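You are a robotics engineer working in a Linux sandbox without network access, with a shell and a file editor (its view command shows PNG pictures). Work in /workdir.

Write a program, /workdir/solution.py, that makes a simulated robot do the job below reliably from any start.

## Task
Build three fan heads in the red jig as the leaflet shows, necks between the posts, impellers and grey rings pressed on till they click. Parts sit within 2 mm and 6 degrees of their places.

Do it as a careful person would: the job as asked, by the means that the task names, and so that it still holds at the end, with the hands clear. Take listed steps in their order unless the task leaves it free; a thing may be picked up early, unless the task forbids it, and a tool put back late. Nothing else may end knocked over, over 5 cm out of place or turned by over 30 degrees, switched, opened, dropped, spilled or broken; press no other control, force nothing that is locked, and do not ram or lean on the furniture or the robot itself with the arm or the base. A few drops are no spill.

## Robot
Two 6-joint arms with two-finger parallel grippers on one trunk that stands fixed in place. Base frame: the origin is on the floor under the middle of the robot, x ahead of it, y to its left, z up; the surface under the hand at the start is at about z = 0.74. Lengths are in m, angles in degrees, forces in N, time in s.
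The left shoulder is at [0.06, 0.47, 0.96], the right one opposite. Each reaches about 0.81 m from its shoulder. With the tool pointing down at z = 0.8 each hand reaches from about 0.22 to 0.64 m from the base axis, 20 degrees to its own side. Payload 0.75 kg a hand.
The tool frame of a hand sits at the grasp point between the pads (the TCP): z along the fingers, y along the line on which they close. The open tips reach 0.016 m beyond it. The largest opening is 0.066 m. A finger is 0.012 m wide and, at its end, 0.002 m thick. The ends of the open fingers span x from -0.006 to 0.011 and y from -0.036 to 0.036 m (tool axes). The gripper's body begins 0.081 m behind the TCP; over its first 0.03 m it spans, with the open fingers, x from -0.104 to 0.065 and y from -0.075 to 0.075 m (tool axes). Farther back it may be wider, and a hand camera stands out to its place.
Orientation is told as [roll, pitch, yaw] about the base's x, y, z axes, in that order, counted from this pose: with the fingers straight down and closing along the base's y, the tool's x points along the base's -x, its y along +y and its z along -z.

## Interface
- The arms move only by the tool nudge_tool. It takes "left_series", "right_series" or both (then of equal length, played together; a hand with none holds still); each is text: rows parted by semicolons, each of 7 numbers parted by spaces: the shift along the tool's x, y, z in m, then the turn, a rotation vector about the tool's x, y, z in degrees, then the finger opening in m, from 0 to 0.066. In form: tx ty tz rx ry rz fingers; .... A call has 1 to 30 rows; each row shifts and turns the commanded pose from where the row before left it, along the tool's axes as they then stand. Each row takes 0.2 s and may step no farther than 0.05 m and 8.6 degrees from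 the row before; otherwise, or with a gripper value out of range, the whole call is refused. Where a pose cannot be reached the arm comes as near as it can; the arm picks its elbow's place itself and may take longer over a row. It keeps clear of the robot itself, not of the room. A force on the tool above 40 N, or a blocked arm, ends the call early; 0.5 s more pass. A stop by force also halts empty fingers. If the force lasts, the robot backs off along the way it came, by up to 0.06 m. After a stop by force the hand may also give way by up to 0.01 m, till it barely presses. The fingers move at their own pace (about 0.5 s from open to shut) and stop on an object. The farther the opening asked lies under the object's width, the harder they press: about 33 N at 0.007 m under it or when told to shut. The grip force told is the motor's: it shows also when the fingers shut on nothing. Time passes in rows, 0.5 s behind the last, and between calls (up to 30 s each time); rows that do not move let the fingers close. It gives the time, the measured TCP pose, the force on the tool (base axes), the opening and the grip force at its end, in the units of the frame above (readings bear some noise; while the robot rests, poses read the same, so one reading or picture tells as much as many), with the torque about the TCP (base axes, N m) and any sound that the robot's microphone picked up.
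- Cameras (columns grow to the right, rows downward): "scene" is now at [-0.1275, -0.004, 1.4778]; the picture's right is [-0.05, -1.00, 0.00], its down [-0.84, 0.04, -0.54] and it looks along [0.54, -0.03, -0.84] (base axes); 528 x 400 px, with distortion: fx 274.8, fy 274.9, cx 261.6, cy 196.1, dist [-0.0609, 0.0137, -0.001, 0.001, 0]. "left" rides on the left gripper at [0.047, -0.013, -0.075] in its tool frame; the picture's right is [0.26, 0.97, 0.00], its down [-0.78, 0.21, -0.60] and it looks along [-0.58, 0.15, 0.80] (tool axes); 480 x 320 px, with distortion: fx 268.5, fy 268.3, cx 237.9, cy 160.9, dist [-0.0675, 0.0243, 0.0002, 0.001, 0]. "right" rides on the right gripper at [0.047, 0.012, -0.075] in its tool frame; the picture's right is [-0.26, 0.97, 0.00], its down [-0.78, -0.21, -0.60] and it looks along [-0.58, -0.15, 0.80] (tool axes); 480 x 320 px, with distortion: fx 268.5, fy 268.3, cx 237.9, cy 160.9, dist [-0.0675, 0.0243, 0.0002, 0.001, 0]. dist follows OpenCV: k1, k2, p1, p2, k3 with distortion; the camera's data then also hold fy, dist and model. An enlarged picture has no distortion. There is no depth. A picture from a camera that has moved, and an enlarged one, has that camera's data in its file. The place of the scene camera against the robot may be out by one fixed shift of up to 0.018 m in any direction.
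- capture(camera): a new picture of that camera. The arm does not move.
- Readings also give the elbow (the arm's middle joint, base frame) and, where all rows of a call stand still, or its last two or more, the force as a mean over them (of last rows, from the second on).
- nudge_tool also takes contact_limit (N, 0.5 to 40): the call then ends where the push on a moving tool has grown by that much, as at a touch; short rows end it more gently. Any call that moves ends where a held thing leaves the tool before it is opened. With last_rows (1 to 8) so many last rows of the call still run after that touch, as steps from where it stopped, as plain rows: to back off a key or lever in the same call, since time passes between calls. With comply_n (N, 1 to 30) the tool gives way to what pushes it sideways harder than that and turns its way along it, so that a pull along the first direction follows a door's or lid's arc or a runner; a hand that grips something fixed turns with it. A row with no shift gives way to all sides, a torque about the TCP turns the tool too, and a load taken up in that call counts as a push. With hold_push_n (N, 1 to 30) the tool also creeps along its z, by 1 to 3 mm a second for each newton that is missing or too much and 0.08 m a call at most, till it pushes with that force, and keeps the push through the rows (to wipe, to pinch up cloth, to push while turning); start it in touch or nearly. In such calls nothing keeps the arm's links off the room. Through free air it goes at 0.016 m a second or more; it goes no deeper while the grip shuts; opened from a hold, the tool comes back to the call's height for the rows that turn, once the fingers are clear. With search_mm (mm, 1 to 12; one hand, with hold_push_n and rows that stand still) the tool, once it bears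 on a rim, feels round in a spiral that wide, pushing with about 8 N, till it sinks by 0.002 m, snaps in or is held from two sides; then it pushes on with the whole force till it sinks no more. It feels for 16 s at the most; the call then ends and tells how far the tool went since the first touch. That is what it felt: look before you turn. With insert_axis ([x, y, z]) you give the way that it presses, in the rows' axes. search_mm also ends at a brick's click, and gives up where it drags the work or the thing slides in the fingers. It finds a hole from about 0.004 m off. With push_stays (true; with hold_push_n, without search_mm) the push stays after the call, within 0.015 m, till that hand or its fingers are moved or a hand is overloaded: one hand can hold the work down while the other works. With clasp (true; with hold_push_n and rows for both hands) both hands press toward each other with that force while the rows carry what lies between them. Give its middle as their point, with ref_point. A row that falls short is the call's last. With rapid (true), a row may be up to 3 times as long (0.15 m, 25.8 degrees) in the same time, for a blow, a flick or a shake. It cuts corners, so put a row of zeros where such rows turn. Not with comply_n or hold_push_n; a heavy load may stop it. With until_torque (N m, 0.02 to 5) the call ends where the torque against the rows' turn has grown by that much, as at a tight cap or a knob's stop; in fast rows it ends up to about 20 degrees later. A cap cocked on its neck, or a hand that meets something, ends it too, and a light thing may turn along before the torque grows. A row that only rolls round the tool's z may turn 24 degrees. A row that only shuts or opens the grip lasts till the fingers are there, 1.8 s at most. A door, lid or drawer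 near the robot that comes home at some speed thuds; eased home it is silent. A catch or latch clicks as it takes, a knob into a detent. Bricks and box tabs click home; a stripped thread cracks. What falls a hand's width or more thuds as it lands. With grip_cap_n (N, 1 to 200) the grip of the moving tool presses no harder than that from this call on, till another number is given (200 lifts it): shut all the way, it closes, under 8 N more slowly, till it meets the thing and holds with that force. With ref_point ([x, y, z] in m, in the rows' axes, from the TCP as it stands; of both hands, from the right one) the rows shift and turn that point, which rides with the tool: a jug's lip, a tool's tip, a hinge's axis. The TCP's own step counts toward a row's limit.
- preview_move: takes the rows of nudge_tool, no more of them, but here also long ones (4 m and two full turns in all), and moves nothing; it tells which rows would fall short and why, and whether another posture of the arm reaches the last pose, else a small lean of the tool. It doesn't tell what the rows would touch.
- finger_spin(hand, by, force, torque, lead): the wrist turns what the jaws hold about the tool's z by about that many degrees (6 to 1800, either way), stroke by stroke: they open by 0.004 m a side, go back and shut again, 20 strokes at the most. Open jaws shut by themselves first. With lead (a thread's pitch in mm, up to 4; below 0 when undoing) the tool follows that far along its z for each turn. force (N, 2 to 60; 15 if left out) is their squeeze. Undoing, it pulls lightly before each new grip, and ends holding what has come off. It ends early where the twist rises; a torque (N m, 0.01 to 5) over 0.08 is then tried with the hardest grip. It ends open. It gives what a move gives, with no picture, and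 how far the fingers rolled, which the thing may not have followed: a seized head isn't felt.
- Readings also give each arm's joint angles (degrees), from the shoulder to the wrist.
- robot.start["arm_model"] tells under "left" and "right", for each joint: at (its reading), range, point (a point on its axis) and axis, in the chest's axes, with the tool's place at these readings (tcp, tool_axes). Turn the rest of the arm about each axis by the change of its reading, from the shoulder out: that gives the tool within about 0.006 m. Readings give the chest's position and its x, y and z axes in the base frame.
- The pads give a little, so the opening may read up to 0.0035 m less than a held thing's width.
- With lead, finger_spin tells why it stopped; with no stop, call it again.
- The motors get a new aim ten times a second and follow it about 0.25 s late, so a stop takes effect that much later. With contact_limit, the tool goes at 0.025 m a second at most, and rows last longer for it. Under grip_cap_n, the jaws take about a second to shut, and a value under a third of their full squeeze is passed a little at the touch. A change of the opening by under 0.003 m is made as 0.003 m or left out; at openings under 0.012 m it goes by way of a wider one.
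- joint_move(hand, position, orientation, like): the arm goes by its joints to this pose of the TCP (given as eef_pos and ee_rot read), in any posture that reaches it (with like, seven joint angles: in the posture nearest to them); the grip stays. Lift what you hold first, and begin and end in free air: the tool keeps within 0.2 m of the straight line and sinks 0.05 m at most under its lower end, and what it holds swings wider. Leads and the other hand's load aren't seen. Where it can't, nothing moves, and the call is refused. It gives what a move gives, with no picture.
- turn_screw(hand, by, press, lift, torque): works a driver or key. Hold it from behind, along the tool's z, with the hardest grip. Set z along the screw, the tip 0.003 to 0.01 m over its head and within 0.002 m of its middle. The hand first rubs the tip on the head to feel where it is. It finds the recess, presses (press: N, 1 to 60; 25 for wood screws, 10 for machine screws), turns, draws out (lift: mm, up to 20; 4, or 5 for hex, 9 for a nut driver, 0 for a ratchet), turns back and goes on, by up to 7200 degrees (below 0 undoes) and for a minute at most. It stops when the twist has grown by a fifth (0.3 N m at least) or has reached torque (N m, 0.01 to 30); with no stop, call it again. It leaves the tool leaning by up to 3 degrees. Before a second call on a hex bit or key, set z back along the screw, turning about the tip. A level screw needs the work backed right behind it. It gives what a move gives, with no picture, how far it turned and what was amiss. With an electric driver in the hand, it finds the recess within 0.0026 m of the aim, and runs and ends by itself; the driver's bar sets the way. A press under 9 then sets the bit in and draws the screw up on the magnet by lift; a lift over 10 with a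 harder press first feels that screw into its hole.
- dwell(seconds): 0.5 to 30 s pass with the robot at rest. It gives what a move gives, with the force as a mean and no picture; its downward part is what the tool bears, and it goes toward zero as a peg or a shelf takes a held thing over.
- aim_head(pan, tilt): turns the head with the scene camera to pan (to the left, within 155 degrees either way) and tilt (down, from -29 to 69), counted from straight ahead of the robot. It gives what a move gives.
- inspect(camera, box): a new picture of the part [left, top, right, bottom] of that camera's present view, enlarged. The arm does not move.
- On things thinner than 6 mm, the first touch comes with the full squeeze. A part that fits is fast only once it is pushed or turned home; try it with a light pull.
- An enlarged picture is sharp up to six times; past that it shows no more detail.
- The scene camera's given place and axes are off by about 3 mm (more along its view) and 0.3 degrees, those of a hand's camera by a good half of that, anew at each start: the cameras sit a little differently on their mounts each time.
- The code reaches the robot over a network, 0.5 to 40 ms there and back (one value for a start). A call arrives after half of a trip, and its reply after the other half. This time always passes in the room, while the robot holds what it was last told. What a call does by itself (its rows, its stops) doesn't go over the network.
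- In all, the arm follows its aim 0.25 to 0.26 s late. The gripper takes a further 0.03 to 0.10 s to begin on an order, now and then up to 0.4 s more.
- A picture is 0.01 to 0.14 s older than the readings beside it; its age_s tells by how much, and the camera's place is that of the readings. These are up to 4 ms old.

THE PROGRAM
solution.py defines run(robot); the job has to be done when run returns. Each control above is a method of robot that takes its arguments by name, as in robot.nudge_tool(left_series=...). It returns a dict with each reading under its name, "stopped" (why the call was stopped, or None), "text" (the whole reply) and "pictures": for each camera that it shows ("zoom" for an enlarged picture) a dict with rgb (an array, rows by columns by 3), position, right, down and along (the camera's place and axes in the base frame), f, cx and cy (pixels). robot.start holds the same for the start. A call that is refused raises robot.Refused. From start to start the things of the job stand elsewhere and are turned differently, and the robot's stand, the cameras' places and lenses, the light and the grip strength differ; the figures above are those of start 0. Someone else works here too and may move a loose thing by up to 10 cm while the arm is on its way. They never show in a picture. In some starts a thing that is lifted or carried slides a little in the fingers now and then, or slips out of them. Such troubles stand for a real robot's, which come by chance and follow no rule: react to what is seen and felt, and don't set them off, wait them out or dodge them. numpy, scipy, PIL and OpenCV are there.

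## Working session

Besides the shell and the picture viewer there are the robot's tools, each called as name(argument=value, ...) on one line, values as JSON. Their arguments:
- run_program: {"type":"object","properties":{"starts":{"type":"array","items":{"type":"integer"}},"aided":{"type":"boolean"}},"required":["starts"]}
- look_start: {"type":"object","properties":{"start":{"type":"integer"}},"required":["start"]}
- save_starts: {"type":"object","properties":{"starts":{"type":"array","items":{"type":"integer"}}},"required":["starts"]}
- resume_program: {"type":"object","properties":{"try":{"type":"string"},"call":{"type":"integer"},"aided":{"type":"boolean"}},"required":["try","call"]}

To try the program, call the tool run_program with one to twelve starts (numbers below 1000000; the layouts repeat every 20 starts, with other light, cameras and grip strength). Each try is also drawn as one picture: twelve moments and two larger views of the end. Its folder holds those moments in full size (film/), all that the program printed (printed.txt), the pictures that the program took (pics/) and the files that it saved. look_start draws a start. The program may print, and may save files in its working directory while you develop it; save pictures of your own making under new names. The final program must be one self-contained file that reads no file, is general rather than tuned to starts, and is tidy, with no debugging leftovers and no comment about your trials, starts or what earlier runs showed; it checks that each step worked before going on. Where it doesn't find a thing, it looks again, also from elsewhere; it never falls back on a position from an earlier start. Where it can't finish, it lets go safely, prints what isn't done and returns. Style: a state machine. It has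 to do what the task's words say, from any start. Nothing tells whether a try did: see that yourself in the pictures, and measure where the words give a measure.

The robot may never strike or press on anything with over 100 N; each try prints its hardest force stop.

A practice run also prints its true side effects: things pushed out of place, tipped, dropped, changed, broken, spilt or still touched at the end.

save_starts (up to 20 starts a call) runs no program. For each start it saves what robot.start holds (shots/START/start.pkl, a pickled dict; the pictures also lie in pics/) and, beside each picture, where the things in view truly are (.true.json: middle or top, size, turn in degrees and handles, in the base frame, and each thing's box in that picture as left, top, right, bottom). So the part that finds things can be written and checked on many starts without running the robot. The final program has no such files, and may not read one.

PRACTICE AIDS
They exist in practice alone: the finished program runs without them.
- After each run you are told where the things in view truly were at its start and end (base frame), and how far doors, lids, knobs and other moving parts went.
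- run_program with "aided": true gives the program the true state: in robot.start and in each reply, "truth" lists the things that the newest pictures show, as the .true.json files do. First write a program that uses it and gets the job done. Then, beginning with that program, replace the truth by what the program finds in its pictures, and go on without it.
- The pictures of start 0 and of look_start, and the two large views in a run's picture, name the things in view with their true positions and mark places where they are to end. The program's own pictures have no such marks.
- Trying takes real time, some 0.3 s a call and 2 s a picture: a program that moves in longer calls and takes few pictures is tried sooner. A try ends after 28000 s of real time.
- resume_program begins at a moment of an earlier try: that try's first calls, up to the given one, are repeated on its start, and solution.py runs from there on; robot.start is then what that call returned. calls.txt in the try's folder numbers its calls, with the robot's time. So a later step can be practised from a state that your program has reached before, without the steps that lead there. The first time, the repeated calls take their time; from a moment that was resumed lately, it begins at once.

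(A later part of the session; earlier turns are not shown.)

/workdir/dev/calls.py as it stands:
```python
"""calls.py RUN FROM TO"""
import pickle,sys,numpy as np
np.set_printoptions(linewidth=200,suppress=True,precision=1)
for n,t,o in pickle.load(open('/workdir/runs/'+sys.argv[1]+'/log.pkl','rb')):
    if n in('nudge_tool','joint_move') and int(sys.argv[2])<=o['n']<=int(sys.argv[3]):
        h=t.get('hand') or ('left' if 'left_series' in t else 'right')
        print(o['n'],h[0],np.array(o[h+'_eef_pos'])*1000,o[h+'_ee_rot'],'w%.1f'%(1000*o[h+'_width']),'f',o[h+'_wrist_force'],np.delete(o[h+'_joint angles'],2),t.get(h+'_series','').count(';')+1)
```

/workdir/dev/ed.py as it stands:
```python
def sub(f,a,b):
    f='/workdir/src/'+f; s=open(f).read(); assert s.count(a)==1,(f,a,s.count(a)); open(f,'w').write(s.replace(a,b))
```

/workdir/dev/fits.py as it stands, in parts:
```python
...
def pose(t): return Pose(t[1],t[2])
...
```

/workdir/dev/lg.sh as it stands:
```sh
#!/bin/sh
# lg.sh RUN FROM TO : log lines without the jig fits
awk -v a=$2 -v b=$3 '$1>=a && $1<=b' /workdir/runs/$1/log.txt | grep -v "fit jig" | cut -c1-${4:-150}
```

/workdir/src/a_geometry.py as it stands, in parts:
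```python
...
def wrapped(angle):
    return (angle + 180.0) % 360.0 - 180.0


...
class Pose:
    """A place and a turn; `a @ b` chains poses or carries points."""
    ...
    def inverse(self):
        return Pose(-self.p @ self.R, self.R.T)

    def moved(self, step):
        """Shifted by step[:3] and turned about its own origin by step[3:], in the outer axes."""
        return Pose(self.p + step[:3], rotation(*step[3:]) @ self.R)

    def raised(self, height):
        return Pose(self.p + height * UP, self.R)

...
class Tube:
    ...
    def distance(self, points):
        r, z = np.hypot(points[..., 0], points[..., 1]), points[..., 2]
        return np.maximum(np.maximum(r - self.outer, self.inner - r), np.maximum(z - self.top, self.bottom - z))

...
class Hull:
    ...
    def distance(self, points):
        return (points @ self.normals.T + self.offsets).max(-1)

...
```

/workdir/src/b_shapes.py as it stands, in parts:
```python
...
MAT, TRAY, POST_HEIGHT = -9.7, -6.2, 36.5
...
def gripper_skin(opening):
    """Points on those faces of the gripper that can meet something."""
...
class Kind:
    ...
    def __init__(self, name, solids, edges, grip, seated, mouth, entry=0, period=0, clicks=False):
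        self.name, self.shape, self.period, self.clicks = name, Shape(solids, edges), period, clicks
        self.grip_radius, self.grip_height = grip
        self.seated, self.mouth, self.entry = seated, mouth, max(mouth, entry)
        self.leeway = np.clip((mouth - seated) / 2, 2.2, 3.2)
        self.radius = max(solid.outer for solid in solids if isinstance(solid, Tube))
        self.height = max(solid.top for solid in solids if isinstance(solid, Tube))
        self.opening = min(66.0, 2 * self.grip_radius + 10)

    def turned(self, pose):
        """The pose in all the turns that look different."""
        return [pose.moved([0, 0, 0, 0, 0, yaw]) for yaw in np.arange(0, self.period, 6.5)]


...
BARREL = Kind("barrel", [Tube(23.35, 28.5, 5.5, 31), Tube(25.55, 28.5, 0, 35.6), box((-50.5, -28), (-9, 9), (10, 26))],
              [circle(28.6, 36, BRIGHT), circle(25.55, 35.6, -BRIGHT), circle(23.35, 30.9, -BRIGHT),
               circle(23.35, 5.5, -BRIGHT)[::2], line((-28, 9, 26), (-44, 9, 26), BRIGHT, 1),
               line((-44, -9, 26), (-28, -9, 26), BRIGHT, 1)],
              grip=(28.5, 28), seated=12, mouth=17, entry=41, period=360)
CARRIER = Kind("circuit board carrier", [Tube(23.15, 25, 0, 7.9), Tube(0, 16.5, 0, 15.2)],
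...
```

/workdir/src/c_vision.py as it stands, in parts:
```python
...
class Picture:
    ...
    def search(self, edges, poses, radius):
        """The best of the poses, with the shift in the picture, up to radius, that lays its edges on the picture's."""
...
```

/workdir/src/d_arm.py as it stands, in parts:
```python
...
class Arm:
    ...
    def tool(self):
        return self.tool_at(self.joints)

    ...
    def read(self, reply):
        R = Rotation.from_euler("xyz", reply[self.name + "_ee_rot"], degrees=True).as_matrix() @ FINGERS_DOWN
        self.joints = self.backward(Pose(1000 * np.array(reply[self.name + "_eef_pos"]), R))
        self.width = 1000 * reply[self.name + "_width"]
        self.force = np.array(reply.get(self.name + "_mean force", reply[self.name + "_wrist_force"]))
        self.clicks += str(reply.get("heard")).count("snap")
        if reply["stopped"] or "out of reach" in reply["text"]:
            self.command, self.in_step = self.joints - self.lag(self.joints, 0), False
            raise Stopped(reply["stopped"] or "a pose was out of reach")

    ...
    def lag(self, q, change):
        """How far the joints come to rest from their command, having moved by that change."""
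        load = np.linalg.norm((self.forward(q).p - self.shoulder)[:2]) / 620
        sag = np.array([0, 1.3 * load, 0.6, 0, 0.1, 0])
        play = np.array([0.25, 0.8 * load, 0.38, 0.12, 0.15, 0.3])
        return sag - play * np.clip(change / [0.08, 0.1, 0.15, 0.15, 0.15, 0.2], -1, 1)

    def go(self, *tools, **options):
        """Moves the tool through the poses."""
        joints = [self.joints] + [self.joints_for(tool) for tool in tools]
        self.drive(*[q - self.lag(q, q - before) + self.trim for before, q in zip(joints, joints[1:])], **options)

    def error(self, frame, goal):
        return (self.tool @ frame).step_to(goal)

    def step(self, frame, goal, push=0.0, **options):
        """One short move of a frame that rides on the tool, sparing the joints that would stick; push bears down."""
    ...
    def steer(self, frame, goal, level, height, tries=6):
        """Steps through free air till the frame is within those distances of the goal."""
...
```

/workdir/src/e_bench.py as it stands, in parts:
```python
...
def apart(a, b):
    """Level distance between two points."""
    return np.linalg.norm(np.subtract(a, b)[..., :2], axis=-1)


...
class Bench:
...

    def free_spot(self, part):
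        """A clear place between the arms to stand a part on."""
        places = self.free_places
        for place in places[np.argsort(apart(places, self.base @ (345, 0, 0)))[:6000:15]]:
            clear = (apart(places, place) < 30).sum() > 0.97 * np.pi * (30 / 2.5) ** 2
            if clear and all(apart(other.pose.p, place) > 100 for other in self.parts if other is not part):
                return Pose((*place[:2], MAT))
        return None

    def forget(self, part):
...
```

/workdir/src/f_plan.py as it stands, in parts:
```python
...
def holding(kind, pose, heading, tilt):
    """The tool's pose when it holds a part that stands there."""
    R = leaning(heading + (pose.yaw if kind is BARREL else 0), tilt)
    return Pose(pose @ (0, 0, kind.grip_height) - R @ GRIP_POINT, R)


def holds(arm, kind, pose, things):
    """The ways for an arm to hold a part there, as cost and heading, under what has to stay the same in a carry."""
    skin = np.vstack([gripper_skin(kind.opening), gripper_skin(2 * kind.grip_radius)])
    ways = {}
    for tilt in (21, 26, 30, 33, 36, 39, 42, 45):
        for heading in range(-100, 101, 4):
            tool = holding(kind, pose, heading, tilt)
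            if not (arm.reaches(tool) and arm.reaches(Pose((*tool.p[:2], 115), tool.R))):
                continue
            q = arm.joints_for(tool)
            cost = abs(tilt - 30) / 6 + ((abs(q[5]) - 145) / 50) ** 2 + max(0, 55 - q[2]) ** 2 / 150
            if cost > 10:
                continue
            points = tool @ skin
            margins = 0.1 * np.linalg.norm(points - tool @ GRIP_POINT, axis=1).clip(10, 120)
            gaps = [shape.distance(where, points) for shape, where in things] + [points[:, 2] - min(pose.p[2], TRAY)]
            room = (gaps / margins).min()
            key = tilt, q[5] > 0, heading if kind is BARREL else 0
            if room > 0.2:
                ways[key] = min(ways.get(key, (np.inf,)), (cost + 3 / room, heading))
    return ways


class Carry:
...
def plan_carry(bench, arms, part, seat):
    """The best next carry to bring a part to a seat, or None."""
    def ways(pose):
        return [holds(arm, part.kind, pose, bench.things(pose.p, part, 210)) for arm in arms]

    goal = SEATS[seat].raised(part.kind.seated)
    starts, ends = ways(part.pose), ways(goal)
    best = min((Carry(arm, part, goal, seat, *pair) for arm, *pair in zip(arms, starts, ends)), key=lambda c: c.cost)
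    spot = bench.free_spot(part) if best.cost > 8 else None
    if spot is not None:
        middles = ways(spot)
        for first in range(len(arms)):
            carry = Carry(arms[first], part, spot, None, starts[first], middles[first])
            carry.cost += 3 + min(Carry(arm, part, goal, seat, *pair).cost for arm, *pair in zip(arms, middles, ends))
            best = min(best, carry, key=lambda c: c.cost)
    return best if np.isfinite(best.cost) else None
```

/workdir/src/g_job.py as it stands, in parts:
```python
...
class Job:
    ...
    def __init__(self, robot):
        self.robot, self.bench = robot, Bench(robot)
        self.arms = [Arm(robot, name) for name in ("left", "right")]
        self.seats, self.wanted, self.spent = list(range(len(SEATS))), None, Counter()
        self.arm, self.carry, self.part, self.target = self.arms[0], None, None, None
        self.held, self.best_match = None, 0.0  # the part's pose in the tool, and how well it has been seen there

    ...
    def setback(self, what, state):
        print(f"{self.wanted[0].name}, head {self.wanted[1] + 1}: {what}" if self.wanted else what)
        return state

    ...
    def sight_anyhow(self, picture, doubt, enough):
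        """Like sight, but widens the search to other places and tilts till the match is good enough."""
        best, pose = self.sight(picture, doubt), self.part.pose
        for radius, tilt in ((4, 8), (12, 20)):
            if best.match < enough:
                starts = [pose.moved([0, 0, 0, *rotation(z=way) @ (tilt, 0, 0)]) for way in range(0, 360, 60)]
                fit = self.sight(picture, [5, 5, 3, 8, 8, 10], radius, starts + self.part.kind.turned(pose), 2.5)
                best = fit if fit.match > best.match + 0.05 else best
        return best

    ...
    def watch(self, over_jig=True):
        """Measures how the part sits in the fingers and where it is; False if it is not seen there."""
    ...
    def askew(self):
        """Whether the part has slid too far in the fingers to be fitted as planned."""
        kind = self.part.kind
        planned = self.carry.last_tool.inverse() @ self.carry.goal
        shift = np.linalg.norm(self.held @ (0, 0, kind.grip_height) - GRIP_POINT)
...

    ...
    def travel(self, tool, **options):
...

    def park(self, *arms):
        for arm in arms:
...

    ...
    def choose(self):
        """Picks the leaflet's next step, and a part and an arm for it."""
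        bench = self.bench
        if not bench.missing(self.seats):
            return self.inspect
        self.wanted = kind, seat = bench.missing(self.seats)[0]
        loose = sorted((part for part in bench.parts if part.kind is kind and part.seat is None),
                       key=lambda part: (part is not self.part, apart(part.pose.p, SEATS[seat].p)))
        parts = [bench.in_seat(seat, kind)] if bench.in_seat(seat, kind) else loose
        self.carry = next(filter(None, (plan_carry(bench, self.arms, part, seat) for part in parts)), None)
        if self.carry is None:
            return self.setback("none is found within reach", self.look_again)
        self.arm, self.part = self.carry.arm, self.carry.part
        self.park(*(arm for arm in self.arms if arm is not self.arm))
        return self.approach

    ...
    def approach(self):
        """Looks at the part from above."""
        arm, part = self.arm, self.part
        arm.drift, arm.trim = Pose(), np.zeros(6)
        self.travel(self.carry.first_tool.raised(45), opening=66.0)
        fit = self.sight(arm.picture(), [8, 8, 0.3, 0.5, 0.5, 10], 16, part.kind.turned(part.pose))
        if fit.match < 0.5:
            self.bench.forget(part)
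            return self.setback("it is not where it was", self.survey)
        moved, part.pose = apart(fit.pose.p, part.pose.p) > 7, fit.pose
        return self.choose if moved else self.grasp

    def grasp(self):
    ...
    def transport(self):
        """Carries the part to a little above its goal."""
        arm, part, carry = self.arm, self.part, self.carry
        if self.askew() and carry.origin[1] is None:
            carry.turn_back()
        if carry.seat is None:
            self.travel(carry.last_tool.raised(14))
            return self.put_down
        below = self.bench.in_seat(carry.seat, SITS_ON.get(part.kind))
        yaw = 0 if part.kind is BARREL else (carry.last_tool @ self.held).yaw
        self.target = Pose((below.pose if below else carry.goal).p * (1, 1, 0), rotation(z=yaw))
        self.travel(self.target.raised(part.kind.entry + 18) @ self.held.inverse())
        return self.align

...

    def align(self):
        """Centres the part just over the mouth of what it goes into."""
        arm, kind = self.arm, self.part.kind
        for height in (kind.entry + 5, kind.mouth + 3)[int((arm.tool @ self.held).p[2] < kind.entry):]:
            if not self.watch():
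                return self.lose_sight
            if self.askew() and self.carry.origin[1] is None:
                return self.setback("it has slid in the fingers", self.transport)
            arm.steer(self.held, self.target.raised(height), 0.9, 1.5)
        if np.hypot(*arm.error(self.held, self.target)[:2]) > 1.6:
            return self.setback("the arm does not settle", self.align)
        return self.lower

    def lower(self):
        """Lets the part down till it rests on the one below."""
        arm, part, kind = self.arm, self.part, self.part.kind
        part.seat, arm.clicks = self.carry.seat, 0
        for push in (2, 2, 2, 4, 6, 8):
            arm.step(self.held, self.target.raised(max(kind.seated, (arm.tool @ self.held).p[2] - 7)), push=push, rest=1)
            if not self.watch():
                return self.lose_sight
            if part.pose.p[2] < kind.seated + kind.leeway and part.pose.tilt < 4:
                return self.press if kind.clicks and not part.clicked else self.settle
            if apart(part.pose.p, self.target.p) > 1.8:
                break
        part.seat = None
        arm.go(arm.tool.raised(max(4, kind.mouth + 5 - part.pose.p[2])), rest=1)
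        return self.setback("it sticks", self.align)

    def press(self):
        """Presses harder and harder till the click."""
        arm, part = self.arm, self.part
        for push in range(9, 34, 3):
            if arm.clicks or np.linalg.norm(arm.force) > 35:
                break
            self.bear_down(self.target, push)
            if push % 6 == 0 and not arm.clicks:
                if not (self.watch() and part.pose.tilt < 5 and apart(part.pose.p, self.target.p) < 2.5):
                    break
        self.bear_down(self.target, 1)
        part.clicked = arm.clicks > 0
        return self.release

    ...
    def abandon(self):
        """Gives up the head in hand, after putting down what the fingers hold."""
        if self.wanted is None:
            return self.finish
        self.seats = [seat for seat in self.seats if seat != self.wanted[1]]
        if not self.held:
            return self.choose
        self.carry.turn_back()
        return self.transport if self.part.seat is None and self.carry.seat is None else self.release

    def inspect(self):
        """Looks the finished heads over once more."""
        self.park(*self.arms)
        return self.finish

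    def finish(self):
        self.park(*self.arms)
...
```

View /tmp/a.png

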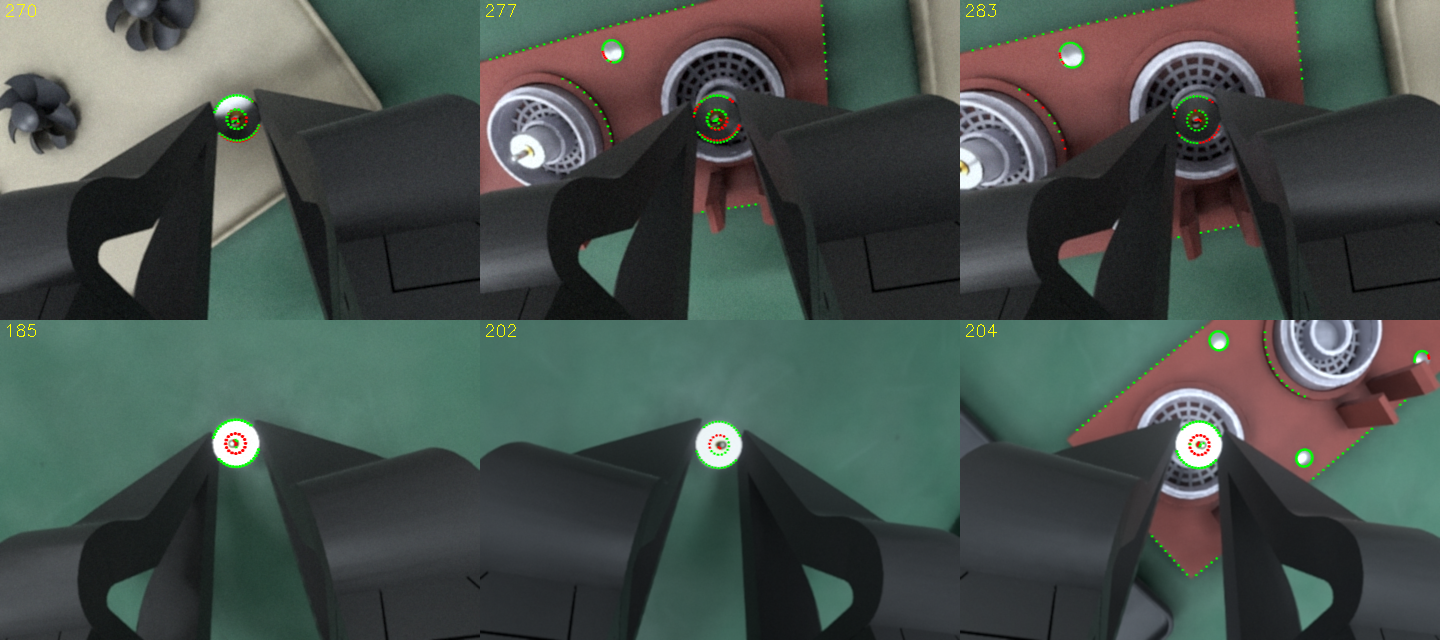

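```bash
cd /workdir && cat > dev/slides.py <<'E'
import sys,re,numpy as np
for r in sys.argv[1:]:
    k=None
    for l in open(r+'/log.txt'):
        w=l.split()
        if w[2]=='APPROACH': k=w[4]
        if w[2].isupper(): st=w[2]
        m=re.search(r'watch (\w+) slide \[(.*?)\]',l)
        if m:
            v=np.array(m[2].split(),float)
            if m[1]=='False' or np.linalg.norm(v[:3])>1.6 or np.linalg.norm(v[3:5])>3: print(r[-7:],w[0],k,st,m[1],v)
E
python3 dev/slides.py runs/019* runs/020* | head -70
```

```text
start20 158 rear LIFT True [2.3 3.6 0.1 0.6 1.1 1.6]
start20 183 motor LIFT True [ 1.8  3.6 -0.1  5.8 -0.9 -0.4]
start20 349 impeller LIFT True [ 0.1 -1.7 -0.1  0.3 -0.2  0. ]
start20 613 circuit LIFT True [ 1.2  1.6  0.2 -0.   0.1 -0. ]
start20 687 circuit LIFT True [ 1.7 -1.1  1.2 -0.8 -0.1  1.1]
start20 833 grey LIFT True [-1.6  1.2 -0.8 -0.3  0.5  0.5]
start41 55 rear LIFT True [ 2.1  0.   1.   1.5  0.  -0.3]
start41 470 barrel LIFT True [ 1.2  3.6  0.6  1.1 -1.6 -2. ]
start41 680 circuit LIFT True [ 1.4  0.5  1.2 -0.7  0.3 -0.8]
start41 735 grey LIFT True [ 1.5 -1.   1.  -0.4 -0.2  1.2]
start41 821 grey LIFT True [-0.2  2.   0.4  0.2  0.2  1.5]
start42 117 rear LIFT True [ 2.7  1.  -0.4 -0.1  0.1  0.2]
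start42 138 rear LIFT True [ 0.8  1.4  1.1  0.  -0.4 -0.9]
start42 293 impeller LIFT True [ 1.8  1.7  0.5  0.7  0.  -0.1]
start42 645 barrel ALIGN True [  1.1  -6.    0.6  -7.5  10.7 122.5]
start42 717 circuit LIFT True [ 1.5 -0.7  1.  -0.2  0.1  0.2]
start42 747 circuit LIFT True [ 1.3  0.4  0.9 -0.3  0.2 -0.1]
start42 910 grey LIFT True [-1.6  1.5  1.  -0.1 -0.4 -0. ]
start43 88 rear LIFT True [ 2.9 -0.3  0.9 -1.4 -0.1  1.4]
start43 270 motor LIFT True [ 2.3 -0.2 -1.5 -1.  -5.5 -0.4]
start43 277 motor ALIGN True [-1.8  2.1  2.2  7.   5.6  0.2]
start43 309 impeller LIFT True [-1.  -1.5 -1.1 -0.1 -0.5 -0.4]
start43 517 barrel LIFT True [-1.4  2.3 -0.1  2.   1.1 -2.3]
start43 559 barrel ALIGN True [ -0.1  -4.7  -0.3  -8.4  -6.  -78.5]
start44 185 motor PUT_DOWN True [-0.3  1.3  1.2  4.2  1.2  0.1]
start44 204 motor ALIGN True [ 2.   0.1  0.7  0.3 -6.  -0.4]
start44 418 barrel LIFT True [ 2.4  1.   0.1 -1.3 -2.2  0.8]
start44 778 grey LIFT True [ 2.1  0.2  1.1  0.4  0.2 -1.1]
```

```bash
cd /workdir && cat dev/an20.py dev/an14.py | head -60; sh dev/lg.sh 020_start43 268 278; grep -h "APPROACH.*barrel" runs/020*/log.txt runs/019*/log.txt | cut -c1-110; grep -B3 -A6 "none is found" runs/020_start43/log.txt | cut -c1-170
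```

```text
"""seat feasibility over jig positions"""
exec(open('/workdir/dev/dl.py').read())
class R: start=pickle.load(open('/workdir/shots/0/start.pkl','rb'))
A=[Arm(R(),h) for h in ('left','right')]
for jx,jy in ((460,0),(470,-80),(540,-30),(580,0),(595,5),(610,0),(595,-74),(610,-80),(610,-40),(620,0)):
    b=Bench(R()); b.base=Pose((jx,jy,750)).inverse()
    for a in A: a.base=b.base
    out=[]
    for K in LEAFLET_ORDER:
        o=''
        for s in range(3):
            goal=SEATS[s].raised(K.seated); p=Part(K,goal)
            W=[(v[0],a.name[0],k[0],v[1]) for a in A for k,v in holds(a,K,goal,b.things(goal.p,None,210)).items()]
            o+=' %.0f%s%d/%d'%min(W) if W else ' NONE'
            p.seat=s; b.parts.append(p)
        out.append(K.name[-6:-2]+o)
    print(jx,jy,' | '.join(out))
exec(open('/workdir/dev/dl.py').read())
import time,collections
for r in (106,28,219):
    L=pickle.load(open(f'/workdir/runs/013_start{r}/log.pkl','rb'))
    class R:
        start=L[0][2]
        it=iter([o for n,t,o in L if n=='inspect'])
        def aim_head(s,**k): pass
        def capture(s,**k): return [o for n,t,o in L if n=='capture'][0]
        def inspect(s,**k): return next(s.it)
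    b=Bench(R()); b.find_jig(0,45); b.survey(); A=[Arm(R(),h) for h in ('left','right')]
    for a in A: a.base=b.base
    print(r,b.base.inverse().p); t0=time.time()
    for K in LEAFLET_ORDER:
        out=[]
        for s in range(3):
            p=min((p for p in b.parts if p.kind is K and p.seat is None),key=lambda p:apart(p.pose.p,SEATS[s].p))
            for i in range(3):
                c=plan_carry(b,A,p,s)
                if c is None: out.append('NONE'); p.seat=s; break
                q1,q2=c.arm.joints_for(c.first_tool),c.arm.joints_for(c.last_tool)
                out.append('%s%s c%.0f t%d h%d/%d e%d/%d w%d/%d'%(c.arm.name[0],c.seat,c.cost,c.tilt,c.first_heading,c.last_heading,q1[2],q2[2],q1[5],q2[5])); p.pose=c.goal; p.seat=c.seat
                if p.seat is not None: break
        print('  ',K.name[-6:],' | '.join(out))
    print(time.time()-t0)
 268   328 LIFT w 16.5 e [-1.4  0.2  0.2 -0.4 -0.8 -0.6]
 270   329       fit motor 0.52/52 [ 0.3 -0.1 -0.1 -0.1  0.3 -0. ]
 270   329       fit motor 0.96/49 [ 2.3 -0.2 -1.5 -1.  -5.5 -0.4]
 270   329     watch True slide [ 2.3 -0.2 -1.5 -1.  -5.5 -0.4]
 270   329 TRANSPORT
 271   333 ALIGN
 272   333       fit motor 0.77/52 [ 0.  -0.1 -0.1 -0.2 -0.3  0. ]
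 272   333     watch True slide [ 0.  -0.1 -0.1 -0.2 -0.3  0. ] at [-2.5  1.7 23.9 -0.3 -0.   0.4] f [-7.  -5.3  1.3]
 277   336       fit motor 0.52/50 [ 0.1 -0.  -0.1 -0.1 -0.2  0. ]
 277   336       fit motor 0.67/54 [-1.8  2.1  2.2  7.   5.6  0.2]
 277   336     watch True slide [-1.8  2.1  2.2  7.   5.6  0.2] at [-1.7  3.  16.1  6.8  6.1 -0.9] f [6.4 5.8 0.8]
 373   418 APPROACH left barrel [-57.9 257.5  -6.7] seat 0 t30 h-20/-20 c3
 404   445 APPROACH left barrel [-64.3 347.8  -6.6] seat None t30 h-64/-64 c10
 427   483 APPROACH right barrel [-185.    61.6   -9.7] seat 1 t30 h36/36 c2
 455   512 APPROACH left barrel [-72.9 436.5  -6.4] seat None t30 h-68/-68 c10
 479   549 APPROACH right barrel [-185.1   62.5   -9.7] seat 2 t30 h88/88 c4
 495   569 APPROACH right barrel [-184.4   64.8   -9.5] seat 2 t30 h88/88 c4
 511   582 APPROACH right barrel [-183.2   64.6   -9.4] seat 2 t30 h88/88 c4
 526   595 APPROACH right barrel [-181.3   65.1   -9.5] seat 2 t30 h88/88 c4
 541   608 APPROACH right barrel [-180.4   66.1   -9.2] seat 2 t30 h88/88 c4
 559   622 APPROACH right barrel [-179.8   66.2   -9.3] seat 2 t30 h88/88 c4
 577   637 APPROACH right barrel [-179.1   66.8   -9.4] seat 2 t30 h88/88 c4
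 592   650 APPROACH right barrel [-178.5   66.9   -9.5] seat 2 t30 h88/88 c4
 398   430 APPROACH left barrel [-114.9  297.7   -6.4] seat 0 t26 h12/12 c4
 430   456 APPROACH left barrel [-84.4 383.1  -6.5] seat 1 t30 h-52/-52 c7
 472   498 APPROACH left barrel [-56.7 467.8  -6.5] seat None t30 h-64/-64 c11
 491   527 APPROACH right barrel [-187.2   -1.3   -9.7] seat 2 t30 h88/88 c4
 507   546 APPROACH right barrel [-186.7    1.3  -10.3] seat 2 t30 h88/88 c4
 522   558 APPROACH right barrel [-185.     2.5   -9.9] seat 2 t30 h88/88 c4
 651   645 APPROACH right barrel [-201.6    1.5   -9.9] seat 2 t30 h44/44 c7
 653   648 APPROACH right barrel [-207.9    7.4  -10.9] seat 2 t30 h52/52 c3
 433   500 APPROACH left barrel [-114.8  220.7   -6.2] seat 0 t30 h-16/-16 c3
 467   530 APPROACH left barrel [-118.6  311.2   -6.1] seat 1 t30 h-52/-52 c7
 501   568 APPROACH left barrel [-124.6  400.3   -6.3] seat None t30 h-68/-68 c11
 526   603 APPROACH right barrel [-218.4    7.7   -9.7] seat 2 t30 h88/88 c4
 565   643 APPROACH right barrel [-214.9    1.8  -10.6] seat 2 t30 h28/28 c6
 404   464 APPROACH left barrel [ -9.2 227.1  -6.7] seat 0 t30 h-4/-4 c3
 444   498 APPROACH left barrel [-12.5 317.8  -6.6] seat 1 t30 h-52/-52 c5
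 478   535 APPROACH left barrel [-18.2 406.8  -6.6] seat None t30 h-68/-68 c10
 498   565 APPROACH right barrel [-207.4    5.1   -9.7] seat 2 t30 h88/88 c4
 514   584 APPROACH right barrel [-207.7    7.2  -10.4] seat 2 t30 h88/88 c4
 531   598 APPROACH right barrel [-207.1    6.6  -10.3] seat 2 t30 h88/88 c4
 411   421 APPROACH left barrel [-100.6  228.5   -6.5] seat 0 t30 h-20/-20 c4
 449   452 APPROACH left barrel [-100.   319.2   -6.5] seat None t30 h-64/-64 c12
 472   489 APPROACH right barrel [-244.3   50.8   -9.7] seat 1 t33 h60/60 c5
 517   536 APPROACH left barrel [-101.7  408.3   -6.3] seat None t30 h-68/-68 c10
 543   574 APPROACH right barrel [-243.5   51.5   -9.7] seat 2 t30 h60/60 c4
 105   135       fit jig 0.99/282 [ 0.1  0.3  0.  -0.2  0.1 -0.1]
 105   135       fit rear grille 0.92/353 [ 0.2 -0.3 -0.1 -0.6  0.2  0. ]
 105   135    SEATED rear grille 1 True [ 0.4 -0.6  0. ]
 105   135 ### SETBACK none is found within reach
 105   135 LOOK_AGAIN
 110   142       fit jig 0.94/441 [-5.8 -1.6 -0.5  0.2 -0.3 -0.1]
 110   142 SURVEY
 120   142    FOUND 18 Counter({'ring': 3, 'rier': 3, 'rrel': 3, 'otor': 3, 'ller': 3, 'ille': 1})
 120   142 APPROACH left rear grille [-44.1 405.5  -6.2] seat None t26 h-24/-76 c15
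 123   168       fit rear grille 0.86/353 [-2.1 -0.5 -0.   0.2 -0.2  2.2]
```

```bash
cd /workdir && cat > /tmp/e.py <<'E'
exec(open('/workdir/dev/ed.py').read())
sub('d_arm.py',"self.command, self.in_step = self.joints - self.lag(self.joints, 0), False","self.command, self.in_step = self.joints.copy(), False")
sub('b_shapes.py',"grip=(28.5, 28), seated=12","grip=(28.5, 29), seated=12")
sub('b_shapes.py',"""        self.opening = min(66.0, 2 * self.grip_radius + 10)

    def turned(self, pose):
        \"\"\"The pose in all the turns that look different.\"\"\"
        return [pose.moved([0, 0, 0, 0, 0, yaw]) for yaw in np.arange(0, self.period, 6.5)]
""","""        self.spurs = [solid for solid in solids if isinstance(solid, Hull)]
        self.opening = min(66.0, 2 * self.grip_radius + 10)

    def turned(self, pose, most=180):
        \"\"\"The pose in all the turns that look different, up to so many degrees either way.\"\"\"
        most = min(most, self.period / 2)
        return [pose.moved([0, 0, 0, 0, 0, yaw]) for yaw in np.arange(-most, most, 6.5)]
""")
sub('f_plan.py',"""            room = (gaps / margins).min()
""","""            gaps += [spur.distance(pose.inverse() @ points) - 2.5 for spur in kind.spurs]
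            room = (gaps / margins).min()
""")
sub('g_job.py',"starts + self.part.kind.turned(pose), 2.5)","starts + self.part.kind.turned(pose, 26), 2.5)")
sub('g_job.py',"fit.match > best.match + 0.05 else best","fit.match > best.match + 0.18 else best")
sub('g_job.py',"""        moved, part.pose = apart(fit.pose.p, part.pose.p) > 7, fit.pose
        return self.choose if moved else self.grasp
""","""        turned = part.kind is BARREL and abs(wrapped(fit.pose.yaw - part.pose.yaw)) > 8
        moved, part.pose = apart(fit.pose.p, part.pose.p) > 7, fit.pose
        return self.choose if moved or turned else self.grasp
""")
E
python3 /tmp/e.py && python3 dev/an20.py | awk -F'|' '{print $1 "|" $4}' | sed 's/gril.*|//' && cat > /tmp/b.py <<'E'
exec(open('/workdir/dev/dl.py').read())
K=BARREL; skin=np.vstack([gripper_skin(K.opening), gripper_skin(2*K.grip_radius)])
for t in (21,30,39):
    print(t,[(h,round(float(K.spurs[0].distance(holding(K,Pose(),h,t)@skin).min()),1)) for h in range(40,101,4)])
E
python3 /tmp/b.py
```

```text
460 0  barr 1l30/-24 1r30/16 1r30/24 
470 -80  barr 1r30/16 1r30/16 1r30/20 
540 -30  barr 1l30/-16 1r30/16 1r30/16 
580 0  barr 1l30/-16 3r36/28 1r30/16 
595 5  barr 1l30/-8 4l39/-32 1r30/12 
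610 0  barr 1l30/-16 4r42/32 1r30/16 
595 -74  barr 3l36/-28 1r30/16 1r30/12 
610 -80  barr 4l42/-24 1r30/16 1r30/12 
610 -40  barr 2l33/-20 3r36/24 1r30/12 
620 0  barr 1l30/-16 5r45/28 1r30/16 
21 [(40, 8.4), (44, 7.8), (48, 6.1), (52, 5.5), (56, 3.8), (60, 2.8), (64, 1.6), (68, 1.2), (72, 1.2), (76, 1.2), (80, 1.2), (84, 1.2), (88, 1.2), (92, 1.2), (96, 1.2), (100, 1.2)]
30 [(40, 7.8), (44, 7.1), (48, 5.8), (52, 4.9), (56, 3.6), (60, 2.9), (64, 1.8), (68, 1.0), (72, 0.9), (76, 0.9), (80, 0.9), (84, 0.9), (88, 0.9), (92, 0.9), (96, 0.9), (100, 0.9)]
39 [(40, 7.5), (44, 5.7), (48, 5.6), (52, 3.9), (56, 3.7), (60, 2.5), (64, 1.5), (68, 1.0), (72, 0.7), (76, 0.7), (80, 0.7), (84, 0.7), (88, 0.7), (92, 0.7), (96, 0.7), (100, 0.7)]
```

```bash
cd /workdir && sh dev/lg.sh 020_start43 479 527; python3 dev/calls.py 020_start43 497 512; python3 dev/fits.py runs/020_start43 498,500,514 3 1.2
```

```text
 480   550       fit barrel 0.81/297 [0.8 0.1 0.2 0.1 0.4 1.2]
 480   550     watch True slide [0.8 0.1 0.2 0.1 0.4 1.2]
 480   550 TRANSPORT
 481   553 ALIGN
 482   553       fit barrel 0.78/297 [ 0.1  0.1 -0.   0.3 -0.3 -0. ]
 482   553     watch True slide [ 0.1  0.1 -0.   0.3 -0.3 -0. ] at [-2.  -0.4 41.2  0.7  0.2 -0.4] f [-13.4  12.8   0.4]
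 485   554       fit barrel 0.76/297 [ 0.3  0.   0.   0.  -0.5 -0.1]
 485   554     watch True slide [ 0.3  0.   0.   0.  -0.5 -0.1] at [ 0.8  0.2 35.3  0.8  0.  -0.6] f [-10.6   8.   -1.3]
 488   557 LOWER [-0.3  0.1 -3.5 -1.  -0.9  1.3]
 489   558     push 2 f [-12.6  11.3   5.2]
 490   558       fit barrel 0.91/257 [ 0.2 -0.1  0.1 -0.1 -0.3  0.1]
 490   558     watch True slide [ 0.2 -0.1  0.1 -0.1 -0.3  0.1] at [ 0.1 -0.3  0.5  0.9  0.4 -1.5] f [-12.6  11.3   5.2]
 490   558 SETTLE
 491   559     push 7 f [ 6.3 -5.7 12.6]
 492   560     push 1 f [-6.5  4.4  4.5]
 493   561     push 1 f [-13.2  10.7   4.1]
 494   562     push 1 f [ 0.6 -1.3  5.3]
 495   562     push 1 f [ 0.6 -1.2  4.9]
 496   563     push 1 f [-8.4  5.2  4.2]
 497   564     push 1 f [-7.9  4.6  5.7]
 497   564 RELEASE
 500   568 VERIFY
 501   568       fit barrel 0.78/287 [-0.1  1.1 -0.1 -0.7 -0.7  1.9]
 501   568    SEATED barrel 1 True [ 0.1 -0.1  0. ]
 501   568 APPROACH left barrel [-124.6  400.3   -6.3] seat None t30 h-68/-68 c11
 503   572       fit barrel 0.74/327 [-2.2 -1.  -0.1 -0.2  0.2 -0.5]
 503   572 GRASP
 505   575       fit barrel 0.76/318 [-0.1 -0.4 -0.3 -0.3  0.   1. ]
 515   583 LIFT w 55.800000000000004 e [ 0.1  0.   0.  -0.2 -0.3  2.4]
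 517   584       fit barrel 0.52/295 [-0.3  0.7 -0.1 -1.2 -1.1  2.1]
 517   584       fit barrel 0.80/297 [-1.4  2.3 -0.1  2.   1.1 -2.3]
 517   584     watch True slide [-1.4  2.3 -0.1  2.   1.1 -2.3]
 517   584 TRANSPORT
 518   589 PUT_DOWN
 519   589       fit barrel 0.80/298 [-0.2 -0.1  0.  -0.4  0.4  0. ]
 519   589     watch True slide [-0.2 -0.1  0.  -0.4  0.4  0. ]
 521   590     push 2.5 f [-0.3  0.2  5.6]
 526   603 APPROACH right barrel [-218.4    7.7   -9.7] seat 2 t30 h88/88 c4
497 l [541.2  -3.2 805. ] [2.6, 27.9, 123.6] w55.0 f [-7.9, 4.6, 5.7] [ 41.7  62.2  40.4  12.   51.4 159.3] 2
498 l [540.6  -2.8 805.1] [2.8, 27.7, 123.6] w66.0 f [-8.4, 8.9, 0.0] [ 41.7  62.2  40.3  12.   51.7 159.3] 2
499 l [541.8  -3.6 839.7] [2.8, 27.8, 123.7] w66.0 f [-0.4, 0.5, -4.9] [ 41.7  60.2  37.6  11.4  56.3 160.5] 3
500 l [541.9  -3.7 840.2] [2.8, 27.8, 123.7] w66.0 f [0.7, -0.7, -5.2] [ 41.7  60.2  37.6  11.4  56.3 160.5] 2
502 l [419.5 399.5 831. ] [-0.1, 30.2, 119.9] w66.0 f [1.7, -1.0, 2.9] [ -3.1  12.8 129.1  51.8  34.9  74.1] 14
504 l [418.2 399.5 802.2] [0.2, 30.1, 119.4] w66.0 f [0.3, -0.2, 4.0] [ -3.2  17.7 129.6  57.9  32.2  66.1] 2
506 l [417.7 398.5 802.7] [0.2, 30.3, 118.8] w66.0 f [-1.1, 0.8, 0.0] [ -3.2  17.7 129.6  58.1  32.5  65.4] 1
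507 l [418.1 398.9 802.3] [0.0, 30.2, 118.8] w66.0 f [0.4, 0.7, 0.8] [ -3.2  17.7 129.6  58.1  32.3  65.4] 1
508 l [418.  398.5 802.4] [0.1, 30.3, 118.9] w66.0 f [0.2, 1.5, 0.4] [ -3.2  17.7 129.6  58.2  32.4  65.4] 1
509 l [418.1 398.6 802.7] [0.2, 30.4, 119.1] w66.0 f [1.6, -0.9, 2.2] [ -3.2  17.7 129.6  58.4  32.4  65.4] 1
510 l [417.1 398.3 802.1] [0.2, 30.4, 119.2] w66.0 f [3.7, 1.4, 1.8] [ -3.2  17.7 129.8  58.8  32.3  65. ] 1
511 l [416.4 397.8 787. ] [0.7, 29.5, 118.6] w66.0 f [-4.9, -0.1, 5.2] [ -2.8  20.5 129.3  60.   31.3  62.8] 1
512 l [417.1 397.  785.5] [0.5, 29.8, 118.3] w66.0 f [1.5, -0.8, 3.1] [ -2.8  20.9 129.3  60.9  31.3  61.5] 1Traceback (most recent call last):
  File "/workdir/dev/fits.py", line 14, in <module>
    im=cv2.resize(cv2.imdecode(list(P[c]['pictures'].values())[0]['rgb'],1)[...,::-1],None,fx=k,fy=k)
                                    ~^^^
KeyError: 498
```

View /tmp/a.png

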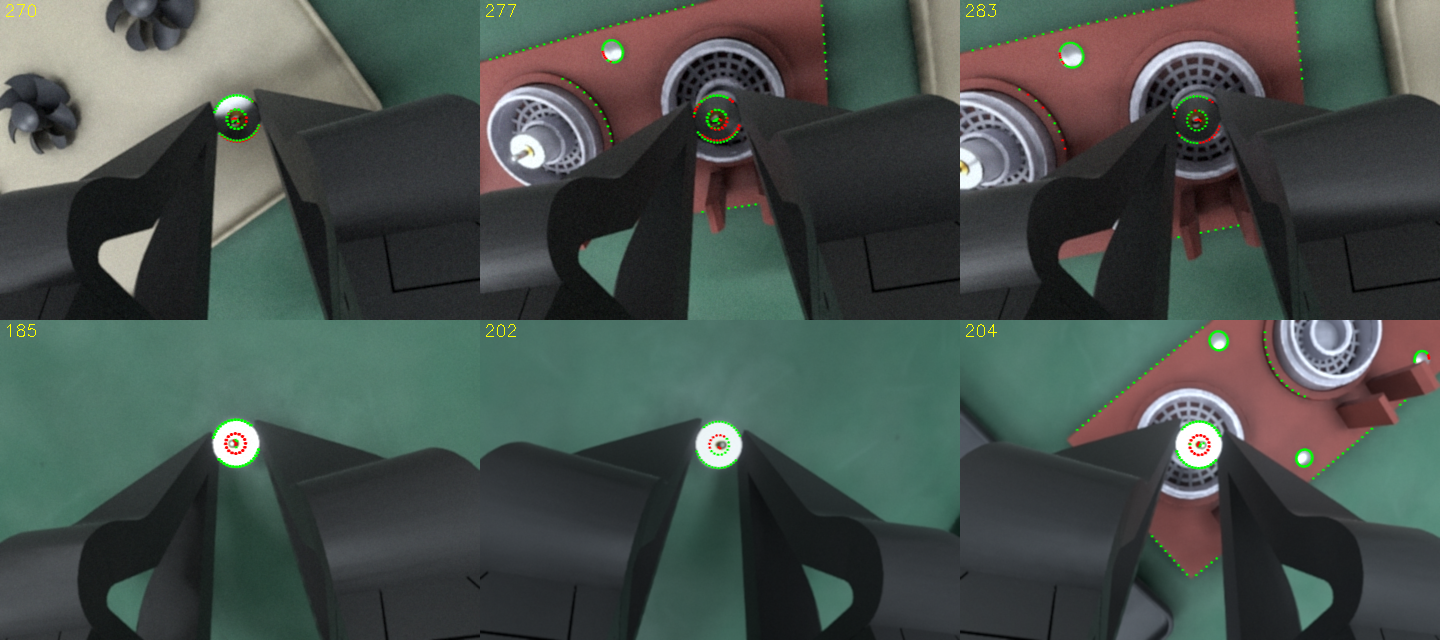

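```bash
cd /workdir && sh dev/lg.sh 020_start41 479 527; python3 dev/calls.py 020_start41 497 512
```

```text
 479   549 APPROACH right barrel [-185.1   62.5   -9.7] seat 2 t30 h88/88 c4
 482   558       fit barrel 0.72/327 [ 0.7  2.3  0.2 -0.   0.1 -1.1]
 482   558 GRASP
 484   560       fit barrel 0.79/319 [ 0.   0.1  0.  -0.1 -0.1 -0. ]
 495   569 ### SETBACK the fingers do not get round it
 495   569 APPROACH right barrel [-184.4   64.8   -9.5] seat 2 t30 h88/88 c4
 497   570       fit barrel 0.72/327 [ 1.5 -0.2 -0.1 -0.1 -0.1 -1.7]
 497   570 GRASP
 499   573       fit barrel 0.77/321 [-0.3 -0.1  0.2 -0.1  0.1 -0. ]
 511   582 ### SETBACK the fingers do not get round it
 511   582 APPROACH right barrel [-183.2   64.6   -9.4] seat 2 t30 h88/88 c4
 513   584       fit barrel 0.76/327 [ 1.8  0.5 -0.1 -0.1  0.   1. ]
 513   584 GRASP
 515   586       fit barrel 0.79/323 [ 0.1  0.   0.1 -0.  -0.1  0.1]
 526   595 ### SETBACK the fingers do not get round it
 526   595 APPROACH right barrel [-181.3   65.1   -9.5] seat 2 t30 h88/88 c4
498 r [355.6  -4.7 795.5] [-3.0, 28.0, -96.3] w65.9 f [1.4, 2.1, 2.8] [ 51.5  39.4  88.1  31.8  34.  123.2] 2
500 r [355.6  -6.8 781.1] [-2.8, 27.3, -96.1] w65.9 f [-4.3, -6.3, 3.5] [ 51.5  41.   88.1  31.9  33.  122.5] 1
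501 r [355.6  -4.9 779.8] [-3.2, 27.7, -96.9] w65.9 f [-4.5, -5.1, 4.0] [ 51.5  41.3  88.   32.8  32.6 122.5] 1
502 r [356.7  -3.  780.1] [-2.6, 28.3, -96.1] w65.9 f [0.3, 0.6, 5.1] [ 51.6  41.4  88.   33.4  31.9 121.2] 1
503 r [353.4  -2.8 778.9] [-3.2, 28.0, -96.5] w65.9 f [1.1, 1.3, 4.9] [ 51.8  41.4  88.1  33.5  32.2 121.7] 1
504 r [352.7  -2.3 778.8] [-3.2, 28.1, -96.3] w65.9 f [0.7, 1.9, 5.1] [ 51.8  41.4  88.1  33.8  32.2 121.3] 1
505 r [352.4  -2.2 778.4] [-3.4, 28.2, -96.5] w65.9 f [-3.8, -2.5, 6.5] [ 51.8  41.5  88.1  34.   32.2 121.2] 1
506 r [352.5  -2.3 778.2] [-3.3, 28.2, -96.4] w65.9 f [-4.6, -3.4, 8.2] [ 51.8  41.5  88.1  34.   32.2 121.1] 1
507 r [352.6  -2.3 778.2] [-3.2, 28.1, -96.3] w65.9 f [-4.9, -4.8, 8.5] [ 51.8  41.5  88.1  33.8  32.2 121.2] 1
508 r [352.4  -2.6 778.1] [-3.3, 28.0, -96.4] w65.9 f [-7.3, -7.1, 8.2] [ 51.8  41.5  88.1  33.6  32.3 121.5] 1
509 r [352.4  -2.4 778. ] [-3.3, 28.0, -96.3] w65.9 f [-7.7, -6.6, 9.3] [ 51.8  41.5  88.   33.6  32.3 121.5] 1
510 r [352.5  -2.4 778. ] [-3.3, 28.0, -96.3] w65.9 f [-4.7, -3.8, 7.9] [ 51.8  41.5  88.   33.6  32.3 121.5] 1
511 r [352.6  -2.4 778. ] [-3.3, 28.0, -96.3] w65.9 f [-2.7, -0.1, 8.4] [ 51.8  41.6  88.   33.6  32.3 121.5] 1
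512 r [355.5  -4.6 824.2] [-2.5, 27.8, -96.2] w65.9 f [1.1, 1.1, 3.4] [ 51.7  36.1  87.7  28.3  36.9 127.3] 5
```

```bash
cd /workdir && cat > /tmp/e.py <<'E'
exec(open('/workdir/dev/ed.py').read())
sub('b_shapes.py',"grip=(28.5, 29), seated=12","grip=(28.5, 32), seated=12")
# staging spots
sub('e_bench.py','''    def free_spot(self, part):
        """A clear place between the arms to stand a part on."""
        places = self.free_places
        for place in places[np.argsort(apart(places, self.base @ (345, 0, 0)))[:6000:15]]:
            clear = (apart(places, place) < 30).sum() > 0.97 * np.pi * (30 / 2.5) ** 2
            if clear and all(apart(other.pose.p, place) > 100 for other in self.parts if other is not part):
                return Pose((*place[:2], MAT))
        return None
''','''    def free_spots(self, part):
        """A few clear places between the arms to stand a part on."""
        places, spots = self.free_places, []
        for place in places[np.argsort(apart(places, self.base @ (345, 0, 0)))[:6000:15]]:
            clear = (apart(places, place) < 30).sum() > 0.97 * np.pi * (30 / 2.5) ** 2
            alone = all(apart(other.pose.p, place) > 100 for other in self.parts if other is not part)
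            if clear and alone and all(apart(spot.p, place) > 45 for spot in spots):
                spots.append(Pose((*place[:2], MAT)))
        return spots[:5]
''')
sub('f_plan.py','''    spot = bench.free_spot(part) if best.cost > 8 else None
    if spot is not None:
        middles = ways(spot)
''','''    for count, spot in enumerate(bench.free_spots(part)):
        if best.cost < (16 if count else 8):
            break
        middles = ways(spot)
''')
s=open('/workdir/src/g_job.py').read()
a=s.index('    def align(self):'); b=s.index('    def press(self):')
s=s[:a]+'''    def align(self):
        """Centres the part just over what it goes into."""
        arm = self.arm
        for _ in range(2):
            if not self.watch():
                return self.lose_sight
            if self.askew() and self.carry.origin[1] is None:
                return self.setback("it has slid in the fingers", self.transport)
            arm.steer(self.held, self.target.raised(self.hover), 0.9, 1.5)
        if np.hypot(*arm.error(self.held, self.target)[:2]) > 1.6:
            return self.back_off("the arm does not settle")
        return self.lower

    def lower(self):
        """Lets the part down, a little at a time, till it rests on the one below."""
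        arm, part, kind = self.arm, self.part, self.part.kind
        arm.clicks, push = 0, 2
        while push <= 8:
            height = (arm.tool @ self.held).p[2]
            part.seat = self.carry.seat if height < kind.mouth + 10 else None
            arm.step(self.held, self.target.raised(max(kind.seated, height - 6)), push=push, rest=1)
            if not self.watch():
                return self.lose_sight
            if part.pose.p[2] < kind.seated + kind.leeway and part.pose.tilt < 4:
                part.seat = self.carry.seat
                return self.press if kind.clicks and not part.clicked else self.settle
            if part.pose.p[2] > height - 1.5:
                push += 2 if apart(part.pose.p, self.target.p) < 1.8 else 4
        return self.back_off("it sticks")

    def back_off(self, why):
        """Lifts the part off whatever it has met, for another try."""
        height, self.part.seat = (self.arm.tool @ self.held).p[2], None
        self.hover = np.clip(height + 5, self.part.kind.mouth + 3, self.part.kind.entry + 6)
        self.arm.go(self.arm.tool.raised(max(0, self.hover + 2 - height)), rest=1)
        return self.setback(why, self.align)

'''+s[b:]
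open('/workdir/src/g_job.py','w').write(s)
sub('g_job.py',"""        self.travel(self.target.raised(part.kind.entry + 18) @ self.held.inverse())
""","""        self.hover = part.kind.entry + 4
        self.travel(self.target.raised(self.hover + 14) @ self.held.inverse())
""")
sub('g_job.py',"""        self.arm, self.carry, self.part, self.target = self.arms[0], None, None, None
""","""        self.arm, self.carry, self.part = self.arms[0], None, None
        self.target, self.hover = None, 0.0  # the axis that the part goes down, and the height to centre it at
""")
sub('g_job.py','''    def inspect(self):
        """Looks the finished heads over once more."""
        self.park(*self.arms)
        return self.finish

''','')
sub('g_job.py',"            return self.inspect\n","            return self.finish\n")
E
python3 /tmp/e.py && sh dev/mk.sh dev/x5.py && python3 dev/an20.py | awk -F'|' '{print $1 "|" $4}' | sed 's/gril.*|//' ; timeout 500 python3 dev/an14.py | grep -E "barrel|grille|^[0-9]"
```

```text
460 0  barr 1l30/-20 1r30/20 1r30/20 
470 -80  barr 1r30/20 1r30/20 1r30/20 
540 -30  barr 1l30/-20 1r30/12 1r30/12 
580 0  barr 1l30/-12 3r36/32 1r30/12 
595 5  barr 1l30/-8 4r42/28 1r30/12 
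610 0  barr 1l30/-12 4r45/28 1r30/12 
595 -74  barr 2l36/-24 1r30/16 1r30/12 
610 -80  barr 3l42/-28 1r30/20 1r30/12 
610 -40  barr 2l33/-24 2r36/24 1r30/12 
620 0  barr 1l30/-20 5r45/28 1r30/20 
106 [474.21 -57.86 750.  ]
   grille l0 c5 t26 h-24/-8 e118/70 w125/118 | l1 c9 t30 h-4/-12 e125/35 w70/123 | lNone c13 t26 h4/-48 e125/93 w98/153 | r2 c4 t30 h48/4 e96/99 w-143/-100
   barrel l0 c8 t30 h-52/-52 e132/82 w-66/-166 | l1 c16 t30 h-60/-60 e133/54 w-56/-165 | lNone c23 t21 h44/44 e134/49 w83/64 | r2 c10 t21 h-44/-44 e49/74 w-64/-79
26.930291891098022
28 [595.43 -73.87 750.  ]
   grille l0 c11 t36 h28/-12 e67/37 w85/131 | lNone c12 t30 h20/-48 e96/95 w91/145 | r1 c4 t30 h48/4 e96/46 w-146/-129 | lNone c12 t30 h16/-48 e116/95 w81/145 | r2 c3 t30 h48/4 e96/73 w-146/-129
   barrel l0 c5 t33 h-32/-32 e97/43 w113/165 | lNone c8 t30 h-40/-40 e116/100 w116/137 | r1 c2 t30 h24/24 e75/55 w-117/-158 | lNone c10 t26 h-28/-28 e128/94 w96/126 | r2 c3 t26 h16/16 e68/71 w-115/-157
30.0258526802063
219 [591.57   2.49 750.  ]
   grille l0 c4 t30 h-12/-4 e94/56 w148/128 | l1 c16 t42 h80/-12 e38/39 w65/122 | lNone c10 t30 h-28/-68 e86/97 w-123/-147 | r2 c3 t30 h48/4 e96/54 w-143/-127
   barrel l0 c3 t30 h12/12 e114/44 w133/114 | l1 c9 t36 h-48/-48 e101/43 w-68/-167 | lNone c8 t30 h20/20 e111/68 w151/78 | r2 c2 t30 h20/20 e76/61 w-112/-152
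27.815147161483765
```

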